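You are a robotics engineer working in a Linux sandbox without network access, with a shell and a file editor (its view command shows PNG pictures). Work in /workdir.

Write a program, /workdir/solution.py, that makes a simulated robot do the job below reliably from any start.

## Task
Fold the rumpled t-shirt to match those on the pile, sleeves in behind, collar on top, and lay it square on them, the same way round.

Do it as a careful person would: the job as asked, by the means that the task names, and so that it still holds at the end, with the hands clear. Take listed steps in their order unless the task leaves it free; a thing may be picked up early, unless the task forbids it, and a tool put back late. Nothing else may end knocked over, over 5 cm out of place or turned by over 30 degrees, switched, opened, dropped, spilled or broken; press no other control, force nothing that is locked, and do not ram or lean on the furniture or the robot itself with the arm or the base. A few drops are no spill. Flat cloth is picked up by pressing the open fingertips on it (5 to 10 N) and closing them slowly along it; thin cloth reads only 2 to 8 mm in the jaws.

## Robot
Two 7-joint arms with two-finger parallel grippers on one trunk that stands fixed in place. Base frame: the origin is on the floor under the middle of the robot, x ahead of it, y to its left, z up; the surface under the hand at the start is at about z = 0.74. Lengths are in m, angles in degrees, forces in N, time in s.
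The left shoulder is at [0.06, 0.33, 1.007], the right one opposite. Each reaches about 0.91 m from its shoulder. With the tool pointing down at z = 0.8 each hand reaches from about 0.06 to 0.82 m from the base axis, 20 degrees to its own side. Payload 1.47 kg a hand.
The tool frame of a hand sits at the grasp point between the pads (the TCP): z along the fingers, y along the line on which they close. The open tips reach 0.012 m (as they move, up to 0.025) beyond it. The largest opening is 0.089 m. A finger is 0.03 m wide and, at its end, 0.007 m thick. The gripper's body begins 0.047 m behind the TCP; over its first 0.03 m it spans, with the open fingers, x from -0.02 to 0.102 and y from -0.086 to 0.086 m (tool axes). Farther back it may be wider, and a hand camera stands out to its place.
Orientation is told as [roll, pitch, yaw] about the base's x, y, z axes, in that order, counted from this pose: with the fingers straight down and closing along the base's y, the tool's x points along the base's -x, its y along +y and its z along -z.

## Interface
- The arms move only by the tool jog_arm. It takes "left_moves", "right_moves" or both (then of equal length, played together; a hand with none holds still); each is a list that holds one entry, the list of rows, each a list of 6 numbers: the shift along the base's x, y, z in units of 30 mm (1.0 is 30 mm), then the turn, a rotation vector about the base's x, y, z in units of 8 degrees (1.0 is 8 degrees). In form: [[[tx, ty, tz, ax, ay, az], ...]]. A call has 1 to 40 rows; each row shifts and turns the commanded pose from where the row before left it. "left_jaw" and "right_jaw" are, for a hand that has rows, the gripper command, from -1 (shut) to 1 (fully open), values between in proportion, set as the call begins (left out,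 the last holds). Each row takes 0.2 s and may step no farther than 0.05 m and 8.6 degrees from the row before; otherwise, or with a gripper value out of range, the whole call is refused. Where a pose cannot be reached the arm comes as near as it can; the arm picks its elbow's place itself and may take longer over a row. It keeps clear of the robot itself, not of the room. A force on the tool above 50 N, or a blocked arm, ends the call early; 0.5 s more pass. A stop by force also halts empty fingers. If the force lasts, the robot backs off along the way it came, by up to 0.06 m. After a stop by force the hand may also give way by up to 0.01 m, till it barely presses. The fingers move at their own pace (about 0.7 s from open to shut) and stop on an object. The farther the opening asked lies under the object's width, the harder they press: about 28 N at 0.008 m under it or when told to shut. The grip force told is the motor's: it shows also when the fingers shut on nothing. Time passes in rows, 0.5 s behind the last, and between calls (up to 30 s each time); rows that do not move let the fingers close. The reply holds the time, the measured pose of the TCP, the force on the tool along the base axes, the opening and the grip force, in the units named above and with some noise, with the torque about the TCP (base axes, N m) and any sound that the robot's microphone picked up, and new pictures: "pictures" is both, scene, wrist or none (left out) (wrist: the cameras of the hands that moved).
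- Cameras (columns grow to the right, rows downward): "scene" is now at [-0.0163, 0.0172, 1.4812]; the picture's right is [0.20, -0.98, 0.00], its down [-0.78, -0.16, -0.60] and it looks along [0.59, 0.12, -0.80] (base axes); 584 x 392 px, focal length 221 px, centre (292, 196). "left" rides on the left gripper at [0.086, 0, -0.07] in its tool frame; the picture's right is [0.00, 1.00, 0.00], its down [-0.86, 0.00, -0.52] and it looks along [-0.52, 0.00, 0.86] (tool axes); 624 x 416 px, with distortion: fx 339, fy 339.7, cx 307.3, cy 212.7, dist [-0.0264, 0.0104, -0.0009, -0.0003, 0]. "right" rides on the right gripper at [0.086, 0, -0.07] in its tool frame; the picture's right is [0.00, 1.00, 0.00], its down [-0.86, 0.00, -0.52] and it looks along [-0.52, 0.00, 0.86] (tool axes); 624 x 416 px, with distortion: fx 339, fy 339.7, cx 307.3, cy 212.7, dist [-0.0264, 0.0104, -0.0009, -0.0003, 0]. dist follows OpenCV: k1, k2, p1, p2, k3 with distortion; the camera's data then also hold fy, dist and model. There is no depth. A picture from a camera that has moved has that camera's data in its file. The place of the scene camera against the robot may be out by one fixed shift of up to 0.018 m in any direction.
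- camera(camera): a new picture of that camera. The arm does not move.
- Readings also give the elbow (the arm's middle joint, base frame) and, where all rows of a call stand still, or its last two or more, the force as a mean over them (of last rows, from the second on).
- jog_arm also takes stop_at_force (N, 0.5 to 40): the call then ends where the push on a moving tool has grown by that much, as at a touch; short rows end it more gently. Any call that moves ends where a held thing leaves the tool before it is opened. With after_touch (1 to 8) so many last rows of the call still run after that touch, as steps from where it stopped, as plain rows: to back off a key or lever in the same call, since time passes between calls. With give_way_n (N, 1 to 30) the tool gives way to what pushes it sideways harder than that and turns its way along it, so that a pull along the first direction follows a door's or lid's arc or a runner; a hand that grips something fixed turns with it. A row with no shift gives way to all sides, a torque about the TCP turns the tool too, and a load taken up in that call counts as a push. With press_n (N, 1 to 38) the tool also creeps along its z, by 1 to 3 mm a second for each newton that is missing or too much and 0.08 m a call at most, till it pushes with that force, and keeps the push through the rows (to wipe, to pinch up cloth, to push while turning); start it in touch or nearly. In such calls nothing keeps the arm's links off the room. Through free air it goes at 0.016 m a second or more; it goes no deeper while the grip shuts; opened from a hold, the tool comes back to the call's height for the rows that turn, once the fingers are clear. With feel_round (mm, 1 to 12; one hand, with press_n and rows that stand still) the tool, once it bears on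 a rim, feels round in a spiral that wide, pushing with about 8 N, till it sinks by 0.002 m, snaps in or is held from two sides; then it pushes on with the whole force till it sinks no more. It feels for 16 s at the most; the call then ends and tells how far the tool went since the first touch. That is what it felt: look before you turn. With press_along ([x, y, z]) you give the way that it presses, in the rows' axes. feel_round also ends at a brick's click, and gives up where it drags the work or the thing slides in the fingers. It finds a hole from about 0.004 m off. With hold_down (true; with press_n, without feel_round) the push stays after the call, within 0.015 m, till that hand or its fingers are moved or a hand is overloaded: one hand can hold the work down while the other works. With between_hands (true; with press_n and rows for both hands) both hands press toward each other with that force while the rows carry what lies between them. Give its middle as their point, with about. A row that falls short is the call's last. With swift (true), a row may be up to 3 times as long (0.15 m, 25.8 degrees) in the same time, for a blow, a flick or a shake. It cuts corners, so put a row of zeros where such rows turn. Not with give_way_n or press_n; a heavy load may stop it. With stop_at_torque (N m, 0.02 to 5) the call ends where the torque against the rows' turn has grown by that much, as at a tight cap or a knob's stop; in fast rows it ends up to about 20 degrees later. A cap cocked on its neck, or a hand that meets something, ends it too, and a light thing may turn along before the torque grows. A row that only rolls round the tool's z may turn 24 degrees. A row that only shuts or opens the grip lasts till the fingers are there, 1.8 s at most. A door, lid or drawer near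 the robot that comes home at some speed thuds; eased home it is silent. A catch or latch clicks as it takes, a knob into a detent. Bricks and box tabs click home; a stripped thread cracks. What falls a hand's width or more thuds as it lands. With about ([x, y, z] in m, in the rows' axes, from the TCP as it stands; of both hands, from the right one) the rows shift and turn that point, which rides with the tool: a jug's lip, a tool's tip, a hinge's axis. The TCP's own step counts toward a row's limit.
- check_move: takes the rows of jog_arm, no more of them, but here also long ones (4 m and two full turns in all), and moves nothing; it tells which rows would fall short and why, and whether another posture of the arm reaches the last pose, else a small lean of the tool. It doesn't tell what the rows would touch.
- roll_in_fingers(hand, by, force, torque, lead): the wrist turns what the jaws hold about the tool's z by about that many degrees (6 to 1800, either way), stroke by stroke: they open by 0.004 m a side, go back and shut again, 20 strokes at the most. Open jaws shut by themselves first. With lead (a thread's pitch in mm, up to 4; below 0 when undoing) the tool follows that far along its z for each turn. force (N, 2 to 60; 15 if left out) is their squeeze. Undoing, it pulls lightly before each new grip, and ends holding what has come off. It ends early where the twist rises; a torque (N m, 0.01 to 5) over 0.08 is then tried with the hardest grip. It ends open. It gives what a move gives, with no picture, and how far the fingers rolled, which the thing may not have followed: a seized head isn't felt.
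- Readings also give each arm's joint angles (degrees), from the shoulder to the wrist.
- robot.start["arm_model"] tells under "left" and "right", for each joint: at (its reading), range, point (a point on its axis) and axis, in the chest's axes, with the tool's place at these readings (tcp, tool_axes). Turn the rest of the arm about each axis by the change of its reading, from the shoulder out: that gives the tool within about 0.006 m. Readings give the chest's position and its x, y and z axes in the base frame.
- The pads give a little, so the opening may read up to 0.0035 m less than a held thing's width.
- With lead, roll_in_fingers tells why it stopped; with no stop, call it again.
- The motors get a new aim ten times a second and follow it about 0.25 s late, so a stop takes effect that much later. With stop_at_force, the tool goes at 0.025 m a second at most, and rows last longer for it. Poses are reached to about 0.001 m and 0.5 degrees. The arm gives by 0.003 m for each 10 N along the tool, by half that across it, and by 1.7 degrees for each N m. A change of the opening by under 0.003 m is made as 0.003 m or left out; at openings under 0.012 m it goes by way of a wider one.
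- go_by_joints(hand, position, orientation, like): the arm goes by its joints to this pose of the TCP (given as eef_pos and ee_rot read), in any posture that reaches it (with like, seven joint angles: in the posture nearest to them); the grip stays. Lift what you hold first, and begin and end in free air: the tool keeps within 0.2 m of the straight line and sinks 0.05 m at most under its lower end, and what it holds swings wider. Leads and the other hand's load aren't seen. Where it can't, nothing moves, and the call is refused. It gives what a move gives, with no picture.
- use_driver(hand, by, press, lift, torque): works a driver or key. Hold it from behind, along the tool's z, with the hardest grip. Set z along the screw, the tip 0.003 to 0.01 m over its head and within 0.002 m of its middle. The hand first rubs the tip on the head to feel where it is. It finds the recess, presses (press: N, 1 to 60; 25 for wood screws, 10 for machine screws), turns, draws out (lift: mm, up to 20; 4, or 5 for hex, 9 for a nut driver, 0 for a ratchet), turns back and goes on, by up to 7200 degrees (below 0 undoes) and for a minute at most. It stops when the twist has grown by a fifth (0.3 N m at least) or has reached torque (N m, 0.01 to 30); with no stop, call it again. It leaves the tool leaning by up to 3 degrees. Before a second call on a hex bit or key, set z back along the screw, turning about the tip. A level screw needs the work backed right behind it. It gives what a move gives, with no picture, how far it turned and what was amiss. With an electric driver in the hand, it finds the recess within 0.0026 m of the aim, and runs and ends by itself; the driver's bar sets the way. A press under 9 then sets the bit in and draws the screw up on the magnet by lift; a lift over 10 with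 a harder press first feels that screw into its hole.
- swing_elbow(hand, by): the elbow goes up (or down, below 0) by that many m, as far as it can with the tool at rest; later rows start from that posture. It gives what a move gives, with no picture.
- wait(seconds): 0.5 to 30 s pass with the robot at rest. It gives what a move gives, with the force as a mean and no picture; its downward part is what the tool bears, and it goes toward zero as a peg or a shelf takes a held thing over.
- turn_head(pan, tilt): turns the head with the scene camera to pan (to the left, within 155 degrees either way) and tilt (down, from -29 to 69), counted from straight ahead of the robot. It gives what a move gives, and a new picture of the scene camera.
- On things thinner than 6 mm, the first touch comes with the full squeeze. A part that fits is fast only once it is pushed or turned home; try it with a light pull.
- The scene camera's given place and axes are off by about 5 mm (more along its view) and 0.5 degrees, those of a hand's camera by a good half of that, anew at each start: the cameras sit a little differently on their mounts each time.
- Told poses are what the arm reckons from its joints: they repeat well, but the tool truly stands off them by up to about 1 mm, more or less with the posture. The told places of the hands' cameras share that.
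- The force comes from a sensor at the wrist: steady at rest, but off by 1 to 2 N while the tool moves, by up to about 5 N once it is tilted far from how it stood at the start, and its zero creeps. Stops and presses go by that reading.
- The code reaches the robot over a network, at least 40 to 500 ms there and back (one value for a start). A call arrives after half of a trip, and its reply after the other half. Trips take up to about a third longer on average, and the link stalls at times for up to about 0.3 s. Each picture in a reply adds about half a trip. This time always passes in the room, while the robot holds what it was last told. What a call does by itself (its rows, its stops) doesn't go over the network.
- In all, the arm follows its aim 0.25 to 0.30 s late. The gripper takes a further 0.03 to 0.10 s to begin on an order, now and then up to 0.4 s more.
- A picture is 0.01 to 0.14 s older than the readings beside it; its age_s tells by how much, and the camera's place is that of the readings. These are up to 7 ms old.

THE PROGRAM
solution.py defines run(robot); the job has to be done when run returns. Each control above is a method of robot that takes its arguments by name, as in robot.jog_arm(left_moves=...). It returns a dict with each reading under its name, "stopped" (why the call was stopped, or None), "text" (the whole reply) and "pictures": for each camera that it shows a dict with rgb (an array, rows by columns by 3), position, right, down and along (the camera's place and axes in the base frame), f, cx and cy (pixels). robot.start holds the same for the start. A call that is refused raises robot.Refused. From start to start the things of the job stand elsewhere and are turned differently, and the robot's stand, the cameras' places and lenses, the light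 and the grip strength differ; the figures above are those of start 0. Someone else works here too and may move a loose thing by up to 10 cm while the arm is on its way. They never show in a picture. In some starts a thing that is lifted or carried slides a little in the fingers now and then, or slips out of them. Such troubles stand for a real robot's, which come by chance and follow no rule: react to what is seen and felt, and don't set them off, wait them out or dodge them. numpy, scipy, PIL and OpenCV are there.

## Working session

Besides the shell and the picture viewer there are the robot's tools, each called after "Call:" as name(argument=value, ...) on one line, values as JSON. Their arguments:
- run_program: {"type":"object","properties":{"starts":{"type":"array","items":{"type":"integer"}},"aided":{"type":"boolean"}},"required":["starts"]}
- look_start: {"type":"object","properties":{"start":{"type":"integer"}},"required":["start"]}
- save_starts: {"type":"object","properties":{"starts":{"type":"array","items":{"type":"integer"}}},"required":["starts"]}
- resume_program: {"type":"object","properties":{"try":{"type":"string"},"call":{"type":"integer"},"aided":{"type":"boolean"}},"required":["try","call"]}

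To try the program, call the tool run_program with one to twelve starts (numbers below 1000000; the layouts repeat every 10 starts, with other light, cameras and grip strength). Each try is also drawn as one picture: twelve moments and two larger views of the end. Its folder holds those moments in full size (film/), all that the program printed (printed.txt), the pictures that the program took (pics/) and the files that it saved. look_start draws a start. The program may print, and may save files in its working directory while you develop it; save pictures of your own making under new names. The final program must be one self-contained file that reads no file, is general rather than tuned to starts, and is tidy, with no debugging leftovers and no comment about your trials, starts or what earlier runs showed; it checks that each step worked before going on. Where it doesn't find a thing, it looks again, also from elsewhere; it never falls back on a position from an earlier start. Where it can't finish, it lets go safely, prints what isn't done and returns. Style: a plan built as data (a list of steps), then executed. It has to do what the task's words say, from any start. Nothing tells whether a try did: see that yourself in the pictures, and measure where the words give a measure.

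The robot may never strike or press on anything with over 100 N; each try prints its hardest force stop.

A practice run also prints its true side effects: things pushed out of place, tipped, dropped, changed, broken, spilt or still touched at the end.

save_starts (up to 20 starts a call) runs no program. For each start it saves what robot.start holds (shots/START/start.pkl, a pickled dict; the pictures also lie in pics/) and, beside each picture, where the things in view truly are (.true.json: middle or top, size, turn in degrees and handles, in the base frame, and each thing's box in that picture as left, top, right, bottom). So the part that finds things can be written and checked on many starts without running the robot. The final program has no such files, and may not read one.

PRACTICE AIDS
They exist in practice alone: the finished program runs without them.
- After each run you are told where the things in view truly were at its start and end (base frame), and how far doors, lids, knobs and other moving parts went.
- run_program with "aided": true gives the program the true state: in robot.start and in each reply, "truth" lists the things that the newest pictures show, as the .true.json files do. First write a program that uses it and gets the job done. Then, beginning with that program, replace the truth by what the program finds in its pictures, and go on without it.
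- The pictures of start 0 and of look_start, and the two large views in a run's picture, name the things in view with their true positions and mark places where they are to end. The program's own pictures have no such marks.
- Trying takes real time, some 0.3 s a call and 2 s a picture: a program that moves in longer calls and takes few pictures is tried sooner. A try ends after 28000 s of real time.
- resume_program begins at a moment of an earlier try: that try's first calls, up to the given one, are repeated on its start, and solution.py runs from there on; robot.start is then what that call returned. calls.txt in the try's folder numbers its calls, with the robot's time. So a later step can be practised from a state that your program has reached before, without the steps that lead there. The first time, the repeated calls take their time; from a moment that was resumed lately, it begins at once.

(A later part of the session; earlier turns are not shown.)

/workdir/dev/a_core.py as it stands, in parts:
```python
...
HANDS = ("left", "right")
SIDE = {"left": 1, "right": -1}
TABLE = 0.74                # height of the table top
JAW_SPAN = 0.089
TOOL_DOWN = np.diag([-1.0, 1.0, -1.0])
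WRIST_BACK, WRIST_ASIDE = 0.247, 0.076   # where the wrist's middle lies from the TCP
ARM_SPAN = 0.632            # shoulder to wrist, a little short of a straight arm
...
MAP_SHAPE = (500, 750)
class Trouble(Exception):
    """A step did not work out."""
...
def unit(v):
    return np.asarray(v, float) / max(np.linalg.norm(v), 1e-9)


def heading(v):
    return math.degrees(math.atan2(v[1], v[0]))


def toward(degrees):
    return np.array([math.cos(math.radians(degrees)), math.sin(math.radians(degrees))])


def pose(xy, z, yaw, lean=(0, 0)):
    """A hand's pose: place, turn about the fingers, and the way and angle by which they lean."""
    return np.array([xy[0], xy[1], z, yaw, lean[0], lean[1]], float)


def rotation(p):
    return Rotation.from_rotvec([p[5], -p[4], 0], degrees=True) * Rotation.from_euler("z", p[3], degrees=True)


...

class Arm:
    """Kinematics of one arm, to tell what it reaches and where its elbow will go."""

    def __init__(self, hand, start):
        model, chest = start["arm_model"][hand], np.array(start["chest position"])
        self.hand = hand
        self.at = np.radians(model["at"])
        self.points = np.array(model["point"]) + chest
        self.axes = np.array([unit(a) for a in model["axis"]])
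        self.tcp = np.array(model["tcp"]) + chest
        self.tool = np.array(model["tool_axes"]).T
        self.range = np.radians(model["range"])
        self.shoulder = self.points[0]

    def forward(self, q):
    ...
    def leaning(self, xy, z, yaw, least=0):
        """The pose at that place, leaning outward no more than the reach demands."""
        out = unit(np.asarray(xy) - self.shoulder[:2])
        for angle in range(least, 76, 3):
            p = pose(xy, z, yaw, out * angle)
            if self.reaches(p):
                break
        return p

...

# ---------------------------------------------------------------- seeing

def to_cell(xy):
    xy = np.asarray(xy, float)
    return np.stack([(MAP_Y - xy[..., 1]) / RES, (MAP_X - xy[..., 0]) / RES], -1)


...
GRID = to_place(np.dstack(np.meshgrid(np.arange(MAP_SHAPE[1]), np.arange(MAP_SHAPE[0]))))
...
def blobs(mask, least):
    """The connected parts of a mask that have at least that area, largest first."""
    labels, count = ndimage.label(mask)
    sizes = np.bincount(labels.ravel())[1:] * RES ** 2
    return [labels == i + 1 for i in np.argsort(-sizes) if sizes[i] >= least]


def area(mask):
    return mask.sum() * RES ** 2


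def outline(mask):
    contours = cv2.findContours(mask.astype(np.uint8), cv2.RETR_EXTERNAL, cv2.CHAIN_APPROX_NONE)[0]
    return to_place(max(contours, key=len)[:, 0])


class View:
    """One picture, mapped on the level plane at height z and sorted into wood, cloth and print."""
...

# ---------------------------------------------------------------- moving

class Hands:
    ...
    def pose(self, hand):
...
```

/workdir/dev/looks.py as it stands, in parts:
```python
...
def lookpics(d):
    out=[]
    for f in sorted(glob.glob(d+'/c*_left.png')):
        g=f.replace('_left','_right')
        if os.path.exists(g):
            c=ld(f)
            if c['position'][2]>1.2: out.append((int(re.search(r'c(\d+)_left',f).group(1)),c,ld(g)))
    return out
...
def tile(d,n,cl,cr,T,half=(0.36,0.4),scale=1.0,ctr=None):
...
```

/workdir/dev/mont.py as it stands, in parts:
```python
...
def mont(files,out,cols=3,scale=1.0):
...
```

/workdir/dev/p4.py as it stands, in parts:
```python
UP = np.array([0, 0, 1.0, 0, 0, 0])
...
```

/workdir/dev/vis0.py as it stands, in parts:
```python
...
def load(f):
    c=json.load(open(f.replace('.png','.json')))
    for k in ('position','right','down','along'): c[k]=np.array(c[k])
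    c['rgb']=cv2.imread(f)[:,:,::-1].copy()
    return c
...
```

```bash
cd /workdir; cat dev/dbg.py dev/p4.py dev/ld.py dev/looks.py dev/mont.py
```

```text
# ---- development only
import time, pickle, os
_LOG = open("log.txt", "w")
def log(*a):
    print(*a, file=_LOG, flush=True)
_call = Hands.call
_N = [0]
def _logged(self, name, **k):
    t = time.time(); o = _call(self, name, **k); _N[0] += 1; l = self.now
    log(_N[0], name, "t", l["time"], "real %.1f" % (time.time() - t), "stop", o.get("stopped"),
        *[f"|{h[0]} {l[h+'_eef_pos']} {l[h+'_ee_rot']} F{l[h+'_wrist_force']} o{l[h+'_opening']} g{l[h+'_gripper_force']} E{l[h+'_elbow']} J{l[h+'_joint angles']}" for h in HANDS])
    extra = [x for x in o["text"].split("\n") if ":" not in x[:28] and not x.startswith(("stopped", "left joints allow", "right joints allow"))]
    if extra: log("   text", extra)
    for t in o.get("truth", []) or []:
        if "own_corners" in t: log("   truth", {a: t[a] for a in t if a not in ("name", "box")})
    for c, p in (o.get("pictures") or {}).items():
        cv2.imwrite(f"c{_N[0]:03d}_{c}.png", p["rgb"][:, :, ::-1])
        pickle.dump({a: b for a, b in p.items() if a != "rgb"}, open(f"c{_N[0]:03d}_{c}.pkl", "wb"))
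    return o
Hands.call = _logged
def true_shirt(hands):
    t = [t for t in hands.now.get("truth", []) or [] if "own_corners" in t]
    return t[0] if t else None

UP = np.array([0, 0, 1.0, 0, 0, 0])

class Job:
    def __init__(self, robot):
        self.hands = Hands(robot); self.bench = None

    def look_poses(self):
        x, y = (self.bench.front + 0.06, self.bench.middle) if self.bench else (0.36, 0.03)
        return {h: pose((x, y + SIDE[h] * 0.17), 1.3, 180, (38, 0)) for h in HANDS}

    def survey(self):
        H = self.hands
        for h in HANDS:
            p = self.look_poses()[h]
            H.go_by_joints(h, p, SIDE[h] * 0.25)
        self.bench = Bench([View(H.call("camera", camera=h)["pictures"][h]) for h in HANDS])
        b = self.bench
        log("bench", np.round([b.front, b.wall, b.left, b.right], 3))
        H.call("turn_head", pan=0, tilt=45)

    def look(self):
        H = self.hands; P = self.look_poses()
        o = H.move({h: [P[h]] for h in HANDS}, {h: JAW_SPAN for h in HANDS}, speed=0.6, rest=2, pictures="wrist")
        self.views = [View(o["pictures"][h]) for h in HANDS]
        m = self.views[0].cloth & self.views[1].cloth & ~grown(self.bench.pile_mask, 0.01)
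        self.mask = blobs(m, 0.01)[0]
        if abs(H.now["left_elbow"][1] - 0.25) > 0.05:
            H.go_by_joints("left", P["left"], 0.25)
        log("area", area(self.mask))

    def inset(self, xy, by=0.02):
        near = self.mask & (np.linalg.norm(GRID - xy, axis=2) < 0.05)
        return xy + unit(GRID[near].mean(0) - xy) * by

    def spread(self, a, b, way, shake):
        H = self.hands; B = self.bench
        if a[1] < b[1]: a, b = b, a
        line = heading(a - b)
        P = {h: H.arm[h].pinch_pose(xy, line + 90, 180 + heading(xy - H.arm[h].shoulder[:2]) + SIDE[h] * 40) for h, xy in zip(HANDS, (a, b))}
        log("spread", a, b, P)
        got = H.pinch(P)
        if len(got) < 2: log("MISSED", got)
        yaw = {h: H.arm[h].yaw_for(0, P[h][3] + 90 - line) for h in HANDS}
        d = np.linalg.norm(a - b); high = TABLE + 0.5
        near = max(B.front + 0.03, 0.28)
        x0, x1 = (near, min(near + 0.52, 0.84)) if way > 0 else (0.74, max(B.front + 0.03, 0.25))
        at = lambda x, z, d: {h: H.arm[h].leaning((x, B.middle + SIDE[h] * d / 2), z, yaw[h]) for h in HANDS}
        xs = min(max(x0, 0.36), 0.55)
        T = at(xs, high, d)
        H.move({h: [H.arm[h].leaning(P[h][:2], TABLE + 0.15, P[h][3]), T[h]] for h in HANDS}, speed=0.4)
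        T = at(xs, high, 0.68)
        H.move({h: [T[h]] for h in HANDS}, stop_at_force=4, pictures="scene")
        d = np.linalg.norm(H.pose("left")[:3] - H.pose("right")[:3]) - 0.012
        log("span", d)
        if shake:
            seq = [at(xs, high, d)] + [at(xs, high - 0.14, d), at(xs, high + 0.02, d)] * 2 if shake == 1 else [at(xs, high, d)] + [at(xs + 0.13, high, d), at(xs - 0.01, high, d)] * 2
            H.move({h: [s[h] for s in seq] for h in HANDS}, speed=0.74, rest=1, pictures="scene")
        seq = [at(x0, high, d), at((x0 + x1) / 2 - way * 0.02, TABLE + 0.27, d), at(x1 - way * 0.04, TABLE + 0.05, d), at(x1, TABLE + 0.04, d)]
        H.move({h: [s[h] for s in seq] for h in HANDS}, pictures="scene")
        self.held = [H.pose(h)[:2] for h in HANDS]
        T = at(x1, TABLE + 0.16, d + 0.04)
        H.move({h: [seq[-1][h]] * 2 + [T[h]] for h in HANDS}, {h: 0.06 for h in HANDS})
        return d

def run(robot):
    J = Job(robot); J.survey()
    sig = int(round(robot.start["left_eef_pos"][0] * 1e4))
    way = 1 if J.bench.front > 0.32 else (-1 if J.bench.front < 0.27 else (1 if sig % 2 else -1))
    shake = (sig // 2) % 3
    log("variant", way, shake)
    J.look()
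    o = outline(J.mask)[::3]
    D = np.linalg.norm(o[:, None] - o[None], axis=2); i, j = np.unravel_index(D.argmax(), D.shape)
    a, b = o[i], o[j]
    for it in range(3):
        try:
            J.spread(J.inset(a), J.inset(b), way, shake)
        except Exception as e:
            log("ERR", repr(e)); return
        J.look()
        o = outline(J.mask); o = o[o[:, 0] > J.bench.front + 0.005]
        A, Bp = o[np.argmax(o[:, 1] + 0.4 * way * o[:, 0])], o[np.argmax(-o[:, 1] + 0.4 * way * o[:, 0])]
        C = o[np.argmax(-way * o[:, 0])]
        a, b = (A, C) if np.linalg.norm(A - C) > np.linalg.norm(Bp - C) else (Bp, C)
import pickle,cv2,numpy as np,json,os
def ld(f):
    if os.path.exists(f.replace('.png','.pkl')): c=pickle.load(open(f.replace('.png','.pkl'),'rb'))
    else:
        c=json.load(open(f.replace('.png','.json')))
        for k in ('position','right','down','along'): c[k]=np.array(c[k])
    c['rgb']=cv2.imread(f)[:,:,::-1].copy()
    return c
import sys,glob,re,ast
from a_core import *
from ld import ld
from mont import mont
def truths(d):
    T={};n=0
    for l in open(d+'/log.txt'):
        if l[0].isdigit(): n=int(l.split()[0])
        if l.startswith('   truth'): T[n]=ast.literal_eval(l[9:])
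    return T
def lookpics(d):
    out=[]
    for f in sorted(glob.glob(d+'/c*_left.png')):
        g=f.replace('_left','_right')
        if os.path.exists(g):
            c=ld(f)
            if c['position'][2]>1.2: out.append((int(re.search(r'c(\d+)_left',f).group(1)),c,ld(g)))
    return out
import os
def tile(d,n,cl,cr,T,half=(0.36,0.4),scale=1.0,ctr=None):
    v=View(cl); im=np.clip(v.rgb[:,:,::-1]*1.1,0,255).astype(np.uint8).copy()
    t=T.get(n)
    if t:
        for k,p in enumerate(t['own_corners']+[t['neck']]):
            q=to_cell(p[:2]).astype(int); cv2.circle(im,tuple(map(int,q)),4,[(0,255,0),(0,255,0),(255,255,0),(255,255,0),(255,255,255)][k],-1 if k%2==0 else 1)
    if ctr is None: ctr=(cl['position'][0]+0.22,(cl['position'][1]+cr['position'][1])/2)
    q=to_cell(ctr).astype(int); a,b=int(half[0]/RES),int(half[1]/RES)
    im=cv2.copyMakeBorder(im,200,200,200,200,0)[q[1]-a+200:q[1]+a+200,q[0]-b+200:q[0]+b+200].copy()
    im=cv2.resize(im,None,fx=scale,fy=scale,interpolation=cv2.INTER_AREA)
    cv2.putText(im,d.split('start')[-1]+' c%d'%n,(3,14),0,0.5,(255,255,255),1)
    return im
if __name__=="__main__":
    cols=int(sys.argv[1]); scale=float(sys.argv[2]); sl=eval('slice(%s)'%sys.argv[3]); ims=[]
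    for d in sys.argv[4:]:
        T=truths(d); row=[tile(d,n,a,b,T,scale=scale) for n,a,b in lookpics(d)[sl]]
        per=len(range(100)[sl]) if len(range(100)[sl])<20 else len(row)
        ims+=row+[np.zeros((8,8,3),np.uint8)]*(per-len(row))
    mont(ims,'/tmp/m.png',cols)
import sys,numpy as np,cv2
def mont(files,out,cols=3,scale=1.0):
    ims=[]
    for f in files:
        im=cv2.imread(f) if isinstance(f,str) else f
        if im is None: continue
        im=cv2.resize(im,None,fx=scale,fy=scale,interpolation=cv2.INTER_AREA if scale<1 else cv2.INTER_CUBIC)
        if isinstance(f,str): cv2.putText(im,"/".join(f.split('/')[-3:]).replace('/pics','').replace('.png','')[-40:],(3,12),0,0.42,(255,255,255),1)
        ims.append(im)
    h=max(i.shape[0] for i in ims); w=max(i.shape[1] for i in ims)
    rows=(len(ims)+cols-1)//cols
    M=np.zeros((rows*h,cols*w,3),np.uint8)
    for k,i in enumerate(ims): M[k//cols*h:k//cols*h+i.shape[0],k%cols*w:k%cols*w+i.shape[1]]=i
    cv2.imwrite(out,M)
if __name__=="__main__":
    mont(sys.argv[4:],sys.argv[1],int(sys.argv[2]),float(sys.argv[3]))
```

```bash
cd /workdir/dev; ls ../runs | tr '\n' ' '; python3 looks.py 4 0.85 0,4 ../runs/006_start7 ../runs/006_start0 ../runs/006_start2 ../runs/006_start5
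```

```text
002_start1 003_start0 004_start0 004_start2 004_start3 004_start4 005_start0 005_start1 005_start15 005_start19 005_start2 005_start3 005_start4 005_start5 005_start6 005_start7 005_start8 005_start9 006_start0 006_start1 006_start12 006_start13 006_start2 006_start3 006_start4 006_start5 006_start6 006_start7 006_start8 006_start9 
```

View /tmp/m.png

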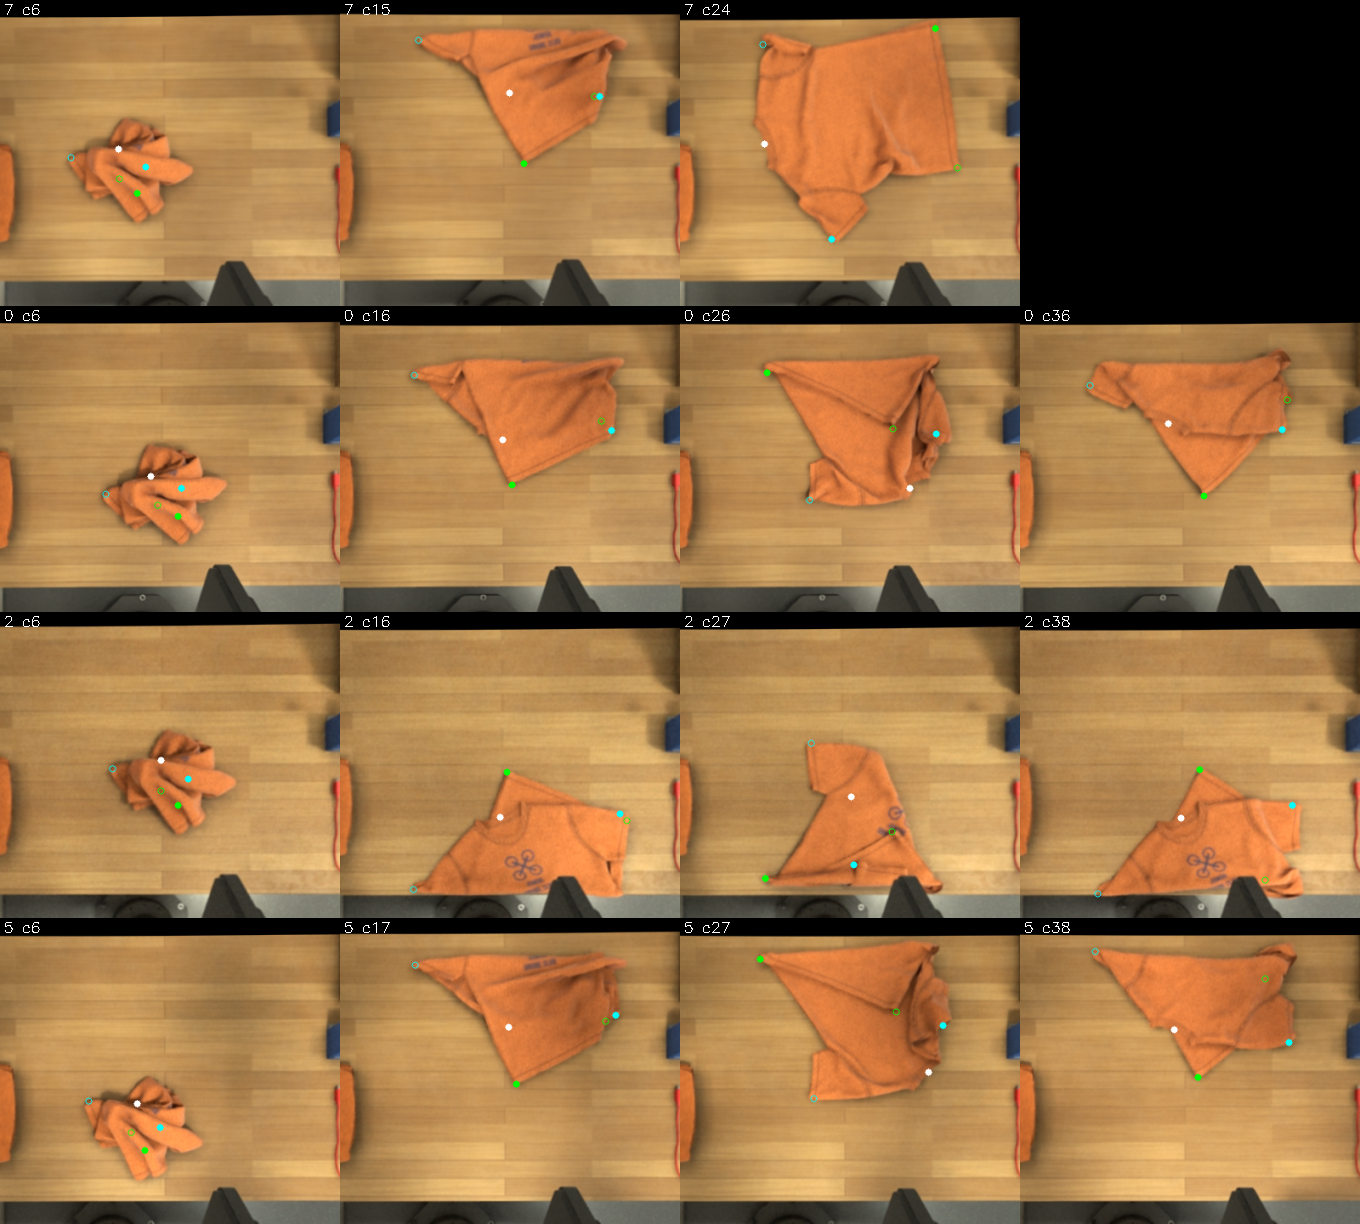

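View /workdir/start0/pics/000_scene.png

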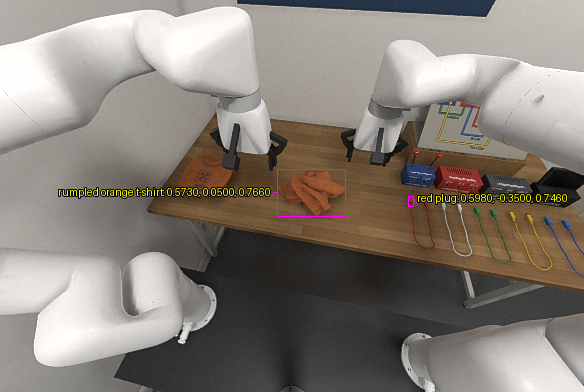

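```bash
cd /workdir/dev; python3 -c "
import pickle,numpy as np
from a_core import *
s=pickle.load(open('../shots/0/start.pkl','rb'))
for h in HANDS:
    m=s['arm_model'][h]; print(h,m['range'])
    a=Arm(h,s); t,R,P,A=a.forward(np.radians([0,0,0,90,0,90,0])); print(np.round(t,3)); print(np.round(P,3)); print(np.round(A,2))
print(s['text'][:1500])
"; grep -h go_by ../runs/006_start9/log.txt ../runs/006_start1/log.txt | cut -c1-420; ls ../runs/006_start7; head -c 1500 ../runs/006_start7/calls.txt
```

```text
left [[-175.0, 175.0], [-116.0, 118.0], [-175.0, 175.0], [-3.0, 181.0], [-175.0, 175.0], [-95.0, 178.0], [-175.0, 175.0]]
[0.531 0.33  1.131]
[[0.06  0.33  1.007]
 [0.06  0.33  1.007]
 [0.06  0.33  1.3  ]
 [0.112 0.33  1.3  ]
 [0.455 0.33  1.378]
 [0.455 0.33  1.378]
 [0.531 0.33  1.281]]
[[ 0.  0. -1.]
 [-0.  1.  0.]
 [ 0.  0. -1.]
 [-0.  1. -0.]
 [-1. -0. -0.]
 [-0.  1.  0.]
 [-0. -0.  1.]]
right [[-175.0, 175.0], [-116.0, 118.0], [-175.0, 175.0], [-3.0, 181.0], [-175.0, 175.0], [-95.0, 178.0], [-175.0, 175.0]]
[ 0.531 -0.33   1.131]
[[ 0.06  -0.33   1.007]
 [ 0.06  -0.33   1.007]
 [ 0.06  -0.33   1.3  ]
 [ 0.112 -0.33   1.3  ]
 [ 0.455 -0.33   1.378]
 [ 0.455 -0.33   1.378]
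 [ 0.531 -0.33   1.281]]
[[ 0.  0.  1.]
 [-0.  1.  0.]
 [-0. -0.  1.]
 [-0.  1.  0.]
 [ 1.  0.  0.]
 [-0.  1. -0.]
 [ 0. -0. -1.]]
time: 0.0
left_eef_pos: [0.3453, 0.1854, 1.107]
left_ee_rot: [0.0, 0.0, 0.1]
left_wrist_force: [0.0, 0.0, 0.0]
left_torque: [0.0, 0.0, 0.0]
left_opening: 0.0887
left_gripper_force: 0.1
left_joint angles: [51.7, -31.9, -17.4, 121.6, -9.1, 89.2, -143.0]
left_elbow: [0.0029, 0.4281, 1.2819]
right_eef_pos: [0.4837, -0.1004, 1.0396]
right_ee_rot: [0.0, 0.0, 0.1]
right_wrist_force: [0.0, 0.0, 0.0]
right_torque: [0.0, 0.0, 0.0]
right_opening: 0.0887
right_gripper_force: 0.2
right_joint angles: [24.3, 0.5, 4.2, 104.4, -0.1, 75.1, -151.6]
right_elbow: [0.109, -0.3041, 1.299]
chest position: [-0.0001, -0.0001, 1.0071]
chest axes: [[1.0, 0.0, 0.0], [0.0, 1.0, 0.0], [0.0, 0.0, 1.0]]
head pan, tilt: [11.3, 52.8]
1 go_by_joints t 4.2 real 4.0 stop None |l [0.3594, 0.2005, 1.3002] [0.0, 38.1, -179.9] F[0.2, 0.3, 0.4] o0.0888 g0.0 E[-0.1141, 0.336, 1.2479] J[6.2, -45.6, 13.7, 111.9, -2.0, 76.5, 19.1] |r [0.4125, -0.2098, 1.0727] [0.0, 0.0, 0.1] F[-0.3, 0.1, 0.3] o0.0888 g0.1 E[0.0729, -0.4628, 1.273] J[79.3, -33.0, -45.3, 119.1, -22.8, 85.9, -139.2]
2 go_by_joints t 8.2 real 4.4 stop None |l [0.3597, 0.2002, 1.3002] [-0.1, 38.1, 180.0] F[-0.1, 0.1, -0.1] o0.0888 g0.0 E[-0.1142, 0.3361, 1.2489] J[6.2, -45.6, 13.8, 111.9, -2.0, 76.5, 19.0] |r [0.36, -0.1399, 1.3] [0.1, 38.1, 179.9] F[0.1, -0.1, 0.4] o0.0888 g0.1 E[-0.1129, -0.2561, 1.237] J[-15.6, -48.0, 28.3, 107.1, 13.8, 78.3, 13.4]
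7 go_by_joints t 14.2 real 2.1 stop None |l [0.2646, 0.0719, 1.3001] [-0.2, 38.0, 180.0] F[0.2, 0.4, -0.1] o0.0888 g0.1 E[-0.1451, 0.255, 1.209] J[-12.5, -55.5, 33.6, 102.4, 16.3, 88.7, 22.8] |r [0.2641, -0.268, 1.2997] [-0.1, 37.9, -179.9] F[-0.3, 0.3, 0.1] o0.0888 g0.1 E[-0.177, -0.2871, 1.1819] J[-8.5, -63.9, 8.5, 116.7, 9.1, 88.7, 0.7]
17 go_by_joints t 45.5 real 1.6 stop None |l [0.2642, 0.072, 1.3003] [-0.2, 38.0, 179.7] F[-0.2, 0.3, 0.2] o0.0883 g0.0 E[-0.145, 0.256, 1.2091] J[-12.3, -55.4, 33.5, 102.5, 16.2, 88.6, 22.7] |r [0.2634, -0.2686, 1.2994] [0.4, 37.8, 180.0] F[-0.6, 0.3, -0.1] o0.0883 g0.0 E[-0.026, -0.5368, 1.2029] J[67.2, -58.9, -1.5, 113.5, -37.0, 104.9, 49.9]
1 go_by_joints t 3.9 real 4.4 stop None |l [0.3597, 0.1998, 1.2997] [-0.2, 38.2, 179.8] F[-0.7, 1.1, 0.8] o0.0888 g0.1 E[-0.1232, 0.252, 1.228] J[-17.6, -51.3, 21.4, 111.6, 15.5, 78.4, 4.1] |r [0.3838, -0.0786, 1.0916] [0.0, 0.0, 0.0] F[0.0, -0.1, 0.2] o0.0888 g0.0 E[0.051, -0.3428, 1.304] J[42.3, -13.2, -3.9, 110.2, -0.9, 82.9, -141.4]
2 go_by_joints t 8.3 real 3.7 stop None |l [0.3598, 0.2001, 1.2997] [-0.3, 38.2, 179.7] F[-0.5, 1.2, 0.6] o0.0888 g0.1 E[-0.1232, 0.252, 1.228] J[-17.5, -51.3, 21.3, 111.6, 15.4, 78.4, 4.0] |r [0.3601, -0.1394, 1.2995] [0.2, 37.9, -179.7] F[-0.1, 0.1, -0.2] o0.0888 g0.1 E[-0.0871, -0.345, 1.265] J[12.4, -39.3, 18.6, 107.3, -6.7, 77.2, 29.8]
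34 go_by_joints t 101.7 real 3.3 stop None |l [0.4537, 0.3127, 1.3004] [0.3, 38.1, -179.9] F[-0.6, 0.9, 0.4] o0.0883 g0.1 E[-0.0551, 0.2489, 1.2692] J[-29.1, -37.8, 16.9, 108.0, 18.9, 71.1, -12.2] |r [0.4539, -0.0273, 1.2996] [0.1, 37.7, -180.0] F[0.1, 0.4, -0.1] o0.0888 g0.2 E[0.0359, -0.298, 1.3018] J[2.8, -12.3, 38.6, 85.3, -17.5, 76.1, 42.6]
c003_left.pkl
c003_left.png
c004_right.pkl
c004_right.png
c005_scene.pkl
c005_scene.png
c006_left.pkl
c006_left.png
c006_right.pkl
c006_right.png
c012_scene.pkl
c012_scene.png
c013_scene.pkl
c013_scene.png
c015_left.pkl
c015_left.png
c015_right.pkl
c015_right.png
c021_scene.pkl
c021_scene.png
c022_scene.pkl
c022_scene.png
c024_left.pkl
c024_left.png
c024_right.pkl
c024_right.png
calls.txt
film
film.png
log.txt
pics
printed.txt
solution.py
1 3.5 s go_by_joints
2 7.8 s go_by_joints
3 7.8 s camera
4 8.0 s camera
5 9.4 s turn_head
6 10.7 s jog_arm
7 14.2 s jog_arm
8 16.2 s jog_arm
9 17.4 s jog_arm
10 19.8 s jog_arm
11 23.0 s jog_arm
12 28.7 s jog_arm
13 32.8 s jog_arm
14 34.6 s jog_arm
15 37.0 s jog_arm
16 40.6 s jog_arm
17 42.8 s jog_arm
18 44.1 s jog_arm
19 46.9 s jog_arm
20 49.8 s jog_arm
21 52.2 s jog_arm
22 56.5 s jog_arm
23 59.0 s jog_arm
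24 61.8 s jog_arm
25 66.0 s go_by_joints
```

```bash
cd /workdir/dev; python3 -c "
from a_core import *
from looks import *
n,a,b=lookpics('../runs/006_start7')[2]
n2,a2,b2=lookpics('../runs/006_start2')[1]
v=View(a,0.778); q=to_cell((0.504,0.607)).astype(int)
im=np.clip(v.rgb[q[1]-90:q[1]+90,q[0]-90:q[0]+90,::-1],0,255).astype(np.uint8)
mont([a['rgb'][:,:,::-1],cv2.resize(im,None,fx=2.3,fy=2.3,interpolation=cv2.INTER_CUBIC)],'/tmp/m.png',2)
"
```

```text
(no output)
```

View /tmp/m.png

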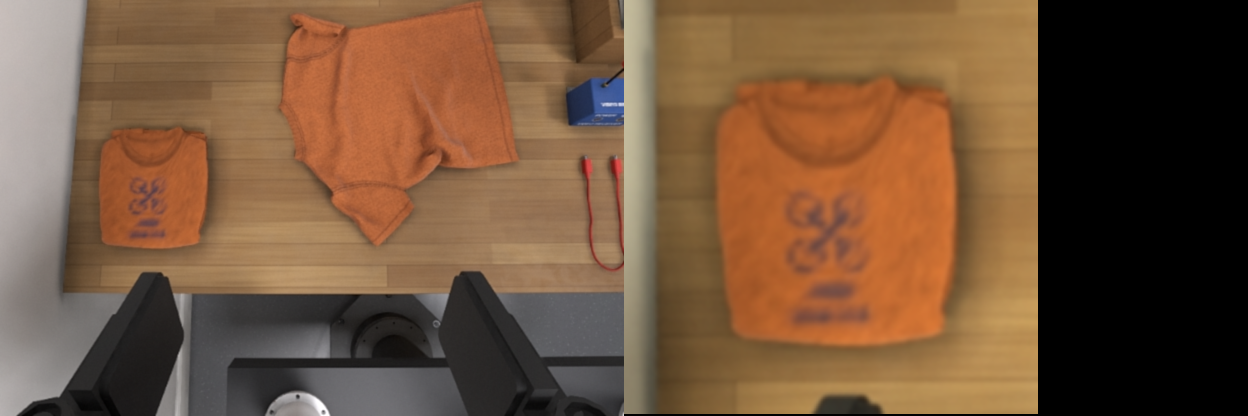

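```bash
cd /workdir/dev; python3 - <<'EOF'
src=open('a_core.py').read()
head=src[:src.index('class Arm:')]
see=src[src.index('# ---------------------------------------------------------------- seeing'):src.index('# ---------------------------------------------------------------- moving')]
open('b0_head.py','w').write(head.replace("TOOL_DOWN = ","UP = np.array([0, 0, 1.0, 0, 0, 0])\nTURN = np.array([0, 0, 0, 1.0, 0, 0])\nTOOL_DOWN = ").replace(
'''    return Rotation.from_rotvec([p[5], -p[4], 0], degrees=True) * Rotation.from_euler("z", p[3], degrees=True)''',
'''    zero = np.zeros_like(p[..., 3])
    return (Rotation.from_rotvec(np.stack([p[..., 5], -p[..., 4], zero], -1), degrees=True)
            * Rotation.from_rotvec(np.stack([zero, zero, p[..., 3]], -1), degrees=True))'''))
open('b2_see.py','w').write(see)
EOF
cat > b1_arm.py <<'EOF'
def subdivide(routes, stride, twist):
    """Cuts the hands' lists of poses into equally many steps no longer than stride and twist."""
    steps = {h: [r[0]] for h, r in routes.items()}
    for goals in list(zip(*routes.values()))[1:]:
        legs = {h: goal - steps[h][-1] for h, goal in zip(routes, goals)}
        longest = max(max(np.linalg.norm(d[:3]) / stride, (abs(d[3]) * 1.05 + np.linalg.norm(d[4:])) / twist) for d in legs.values())
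        count = max(1, math.ceil(longest - 0.01))
        for h, d in legs.items():
            steps[h] += [steps[h][-1] + d * (i + 1) / count for i in range(count)]
    return {h: np.array(s) for h, s in steps.items()}


class Arm:
    """Kinematics of one arm, to tell what it reaches and where its links will go. Joints come in batches."""

    GIRTH = np.array([0.06, 0.065, 0.055, 0.05, 0.05, 0.06, 0.055, 0.05, 0.05, 0.025, 0.03, 0.03])
    HAND = np.array([[0, 0, -0.09], [0.08, 0, -0.07], [0, 0.045, -0.07], [0, -0.045, -0.07]])

    def __init__(self, hand, start):
        model, chest = start["arm_model"][hand], np.array(start["chest position"])
        self.hand = hand
        self.at = np.radians(model["at"])
        self.points = np.array(model["point"]) + chest
        self.axes = np.array([unit(a) for a in model["axis"]])
        self.tcp = np.array(model["tcp"]) + chest
        self.tool = np.array(model["tool_axes"]).T
        self.range = np.radians(model["range"])
        self.shoulder = self.points[0]

    def forward(self, q):
        turn, shift, points, axes = np.tile(np.eye(3), (len(q), 1, 1)), np.zeros((len(q), 3)), [], []
        for point, axis, angle in zip(self.points, self.axes, (q - self.at).T):
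            points.append(turn @ point + shift)
            axes.append(turn @ axis)
            turn = turn @ Rotation.from_rotvec(np.outer(angle, axis)).as_matrix()
            shift = points[-1] - turn @ point
        return turn @ self.tcp + shift, turn @ self.tool, np.stack(points, 1), np.stack(axes, 1)

    def follow(self, q, poses, swing=None, rounds=2):
        """The joints that reach the poses from q by the least change, or with the elbow swung that far to the left."""
        want = rotation(poses).as_matrix() @ TOOL_DOWN
        for _ in range(rounds):
            tcp, tool, points, axes = self.forward(q)
            error = np.c_[poses[:, :3] - tcp, Rotation.from_matrix(want @ tool.swapaxes(1, 2)).as_rotvec()]
            columns = np.dstack([np.cross(axes, tcp[:, None] - points), axes])
            inverse = columns @ np.linalg.inv(columns.swapaxes(1, 2) @ columns + 1e-4 * np.eye(6))
            step = (inverse @ error[..., None])[..., 0]
            if swing is not None:
                left = np.cross([0, 0, 1.0], unit(poses[0, :3] - self.shoulder))
                pull = np.cross(axes, points[:, 3:4] - points) @ left * (np.arange(7) < 3)
                pull = pull - (inverse @ columns.swapaxes(1, 2) @ pull[..., None])[..., 0]
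                step += pull * 25 * (swing - (points[:, 3] - self.shoulder) @ left)[:, None]
            q = q + step * np.minimum(1, 0.3 / (np.abs(step).max(1, keepdims=True) + 1e-9))
        return q

    def postures(self, poses, swing):
        bearing, side = math.radians(heading(poses[0, :2] - self.shoulder[:2])), SIDE[self.hand]
        q = np.array([[-side * bearing, -0.4, 0, 1.9, 0, 1.3, side * (math.radians(p[3] - 180) - bearing)] for p in poses])
        return self.follow(self.follow(q, poses, rounds=10), poses, swing, rounds=30)

    def body(self, q):
        """Middles of the balls (radii: GIRTH) that stand for the arm, and the TCP."""
        tcp, tool, points, _ = self.forward(q)
        elbow, wrist, flange = points[:, 3], points[:, 5], points[:, 6]
        links = [(elbow + self.shoulder) / 2, *(elbow + (wrist - elbow) * f for f in (0, 0.25, 0.5, 0.75, 1)), (wrist + flange) / 2, flange]
        return np.concatenate([np.stack(links, 1), tcp[:, None] + self.HAND @ tool.swapaxes(1, 2)], 1), tcp

    def risk(self, q, wall):
        """How far each posture comes into the margins of wall, table, head and joint limits, in cm or the like."""
        balls = self.body(q)[0]
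        mast = np.linalg.norm(balls[..., :2] - [-0.03, 0], axis=2) - self.GIRTH - 0.1
        room = np.minimum.reduce([wall - 0.055 - balls[..., 1] - self.GIRTH, balls[..., 2] - self.GIRTH - TABLE - 0.005, mast])
        play = np.minimum(q - self.range[:, 0], self.range[:, 1] - q).min(1)
        return 100 * np.maximum(-room.min(1), 0) + 20 * np.maximum(0.2 - play, 0)

    def reaches(self, p):
        fingers = rotation(p).apply([0, 0, -1.0])
        wrist = p[:3] - WRIST_BACK * fingers - self.shoulder
        along = wrist @ fingers
        return math.hypot(along, np.linalg.norm(wrist - along * fingers) - WRIST_ASIDE) < ARM_SPAN

    def leaning(self, xy, z, yaw, least=0):
        """The pose at that place, leaning outward no more than the reach demands."""
        out = unit(np.asarray(xy) - self.shoulder[:2])
        for angle in range(least, 76, 3):
            p = pose(xy, z, yaw, out * angle)
            if self.reaches(p):
                break
        return p

    def pinch_pose(self, xy, closing, width, z=TABLE, least=0):
        """Pose with both fingertips level on the surface at xy, closing about along that heading."""
        out = np.asarray(xy) - self.shoulder[:2]
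        options = [(abs(off) + angle * 0.7, off, angle) for off in range(-80, 81, 10) for angle in range(least, 46, 5)]
        for _, off, angle in sorted(options):
            yaw = closing + off - 90
            way = toward(yaw) * np.sign(toward(yaw) @ out)
            sin, cos = math.sin(math.radians(angle)), math.cos(math.radians(angle))
            tip = 0.025 - 0.013 * (width / JAW_SPAN) ** 3
            p = pose(xy - way * (0.02 * sin - 0.008 * (angle > 0) * cos), z + tip * cos + 0.009 * sin, yaw, way * angle)
            if self.reaches(p) and self.reaches(p + UP * 0.06):
                return p
        raise Trouble("a point of the shirt is out of reach")


def plan(arms, routes, wall, joints):
    """Picks for each hand the way round of the tool and the first posture that keep its route clearest.

    Returns the risk that remains, and for each hand the turn to add to its route and the joints to start from.
    """
    steps, options = subdivide(routes, 0.06, 12), {}
    for h, route in steps.items():
        arm = arms[h]
        neutral = 180 + heading(route[:, :2].mean(0) - arm.shoulder[:2])
        first = 180 * math.floor((neutral - (route[:, 3].min() + route[:, 3].max()) / 2) / 180)
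        turns, swings = (g.ravel() for g in np.meshgrid([first, first + 180], [0, -0.05, 0.05, -0.1, 0.1, -0.16, 0.16]))
        q = begin = arm.postures(route[0] + np.outer(turns, TURN), swings)
        risk = np.max([arm.risk(joints[h] + (q - joints[h]) * f, wall) for f in (0.35, 0.7)], 0)
        awkward, balls = np.zeros(len(q)), []
        for p in route:
            q = arm.follow(q, p + np.outer(turns, TURN))
            body, tcp = arm.body(q)
            risk = np.maximum(risk, arm.risk(q, wall) + 1000 * np.maximum(np.linalg.norm(tcp - p[:3], axis=1) - 0.004, 0))
            awkward = np.maximum(awkward, 0.1 * (q[:, 2] ** 2 + q[:, 4] ** 2) + 0.05 * q[:, 6] ** 2)
            balls.append(body)
        options[h] = turns, begin, risk, awkward, np.stack(balls, 1)
    if len(options) == 1:
        (h, (turns, begin, risk, awkward, _)), = options.items()
        i = np.argmin(risk + awkward)
        return risk[i], {h: (turns[i], begin[i])}
    left, right = options["left"], options["right"]
    gap = np.array([(np.linalg.norm(balls[None, :, :, None] - right[4][:, :, None], axis=4) - Arm.GIRTH[:, None] - Arm.GIRTH).min((1, 2, 3))
                    for balls in left[4]])
    risk = left[2][:, None] + right[2] + 100 * np.maximum(0.04 - gap, 0)
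    i, j = np.unravel_index(np.argmin(risk + left[3][:, None] + right[3] - 2 * np.minimum(gap, 0.15)), risk.shape)
    return risk[i, j], {"left": (left[0][i], left[1][i]), "right": (right[0][j], right[1][j])}


EOF
cat > b3_fit.py <<'EOF'
# The flat shirt's half outline (across, up from the hem) and the names of its corners
HALF = {"hem": (0.172, 0), "armpit": (0.172, 0.275), "cuff": (0.215, 0.25), "tip": (0.266, 0.37), "shoulder": (0.16, 0.42), "neck": (0.057, 0.46)}
SHAPE = np.array([(v, u) for u, v in HALF.values()] + [(0.45, 0)] + [(v, -u) for u, v in reversed(HALF.values())])


def spaced(polygon, step):
    closed = np.r_[polygon, polygon[:1]]
    along = np.r_[0, np.cumsum(np.linalg.norm(np.diff(closed, axis=0), axis=1))]
    at = np.arange(0, along[-1], step)
    return np.c_[np.interp(at, along, closed[:, 0]), np.interp(at, along, closed[:, 1])]


def turned(points, degrees):
    c, s = toward(degrees)
    return np.asarray(points) @ np.array([[c, s], [-s, c]])


def drawn(polygon):
    return cv2.fillPoly(np.zeros(MAP_SHAPE, np.uint8), [np.round(to_cell(polygon) * 8).astype(np.int32)], 1, shift=3) > 0


class Fit:
    """The flat shirt's outline, laid and gently bent onto a mask. Its own x runs from hem to neck."""

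    KNOTS = np.array([(v, u) for v in np.linspace(0, 0.46, 5) for u in np.linspace(-0.26, 0.26, 5)])

    def __init__(self, mask, angle):
        model, edge = spaced(SHAPE, 0.012), spaced(outline(mask), 0.012)
        self.angle, self.origin = angle, GRID[mask].mean(0) - turned([0.25, 0], angle)
        self.bend = np.zeros((len(self.KNOTS), 2))
        for stiffness in (1e3,) * 8 + (30, 30, 10, 10, 3, 3, 1, 1, 1, 1):
            gaps = np.linalg.norm(self.place(model)[:, None] - edge, axis=2)
            own, seen = np.r_[model, model[gaps.argmin(0)]], np.r_[edge[gaps.argmin(1)], edge]
            a, b = own - own.mean(0), seen - seen.mean(0)
            self.angle = heading([(a * b).sum(), (a[:, 0] * b[:, 1] - a[:, 1] * b[:, 0]).sum()])
            self.origin = seen.mean(0) - turned(own.mean(0), self.angle)
            basis = self.basis(own)
            self.bend = np.linalg.solve(basis.T @ basis + stiffness * np.eye(len(self.KNOTS)), basis.T @ (seen - self.rigid(own)))
        gaps = np.linalg.norm(self.place(model)[:, None] - edge, axis=2)
        self.miss = math.sqrt(np.mean(np.r_[gaps.min(0), gaps.min(1)] ** 2))
        self.warp = math.sqrt(np.mean((self.place(model) - self.rigid(model)) ** 2) * 2)
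        flat = drawn(self.rigid(SHAPE))
        self.overlap = (flat & mask).sum() / (flat | mask).sum()
        self.edge = outline(mask)

    @classmethod
    def best(cls, mask):
        return min((cls(mask, angle) for angle in range(0, 360, 30)), key=lambda f: f.miss + 0.3 * f.warp)

    def basis(self, own):
        return np.exp(-np.sum((np.asarray(own)[..., None, :] - self.KNOTS) ** 2, -1) / (2 * 0.11 ** 2))

    def rigid(self, own):
        return self.origin + turned(own, self.angle)

    def place(self, own):
        return self.rigid(own) + self.basis(own) @ self.bend

    def corner(self, name, side):
        """Where the outline juts out at that corner of the shirt; side is +1 for the left as seen from the hem."""
        u, v = HALF[name]
        at = self.place([v, side * u])
        out = unit(at - self.place([v + (0.05 if name == "hem" else -0.02), side * (u - 0.05)]))
        near = self.edge[np.linalg.norm(self.edge - at, axis=1) < 0.05]
        return near[np.argmax(near @ out)] if len(near) else at


EOF
cat b0_head.py b1_arm.py b2_see.py b3_fit.py > core.py
cat > tfit.py <<'EOF'
import sys,time
from core import *
from looks import lookpics
from mont import mont
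def show(v,m,f,ctr,txt=''):
    im=np.clip(v.rgb[:,:,::-1]*1.1,0,255).astype(np.uint8).copy()
    cv2.polylines(im,[to_cell(f.place(spaced(SHAPE,0.005))).astype(np.int32)],True,(255,255,255),1)
    for s in (1,-1):
        for n in ('hem','tip'): cv2.circle(im,tuple(map(int,to_cell(f.corner(n,s)))),4,(0,255,0) if n=='hem' else (255,255,0),1)
    q=to_cell(ctr).astype(int); im=cv2.copyMakeBorder(im,200,200,200,200,0)[q[1]+30:q[1]+370,q[0]+20:q[0]+380].copy()
    cv2.putText(im,txt+' m%.1f w%.1f o%.2f a%.3f'%(f.miss*1e3,f.warp*1e3,f.overlap,area(m)),(3,14),0,0.45,(255,255,255),1)
    return im
if __name__=='__main__':
    ims=[]
    for d in sys.argv[3:]:
        for n,a,b in lookpics(d)[eval('slice(%s)'%sys.argv[2])]:
            va,vb=View(a),View(b); ms=blobs(va.cloth&vb.cloth,0.01); m=min(ms,key=lambda m:GRID[m][:,1].mean())
            t=time.time(); f=Fit.best(m)
            ims.append(show(va,m,f,GRID[m].mean(0),d.split('start')[-1]+' c%d'%n))
    print(time.time()-t)
    mont(ims,'/tmp/m.png',int(sys.argv[1]))
EOF
python3 tfit.py 4 1,4 ../runs/006_start7 ../runs/006_start0 ../runs/006_start2
```

```text
0.22440290451049805
```

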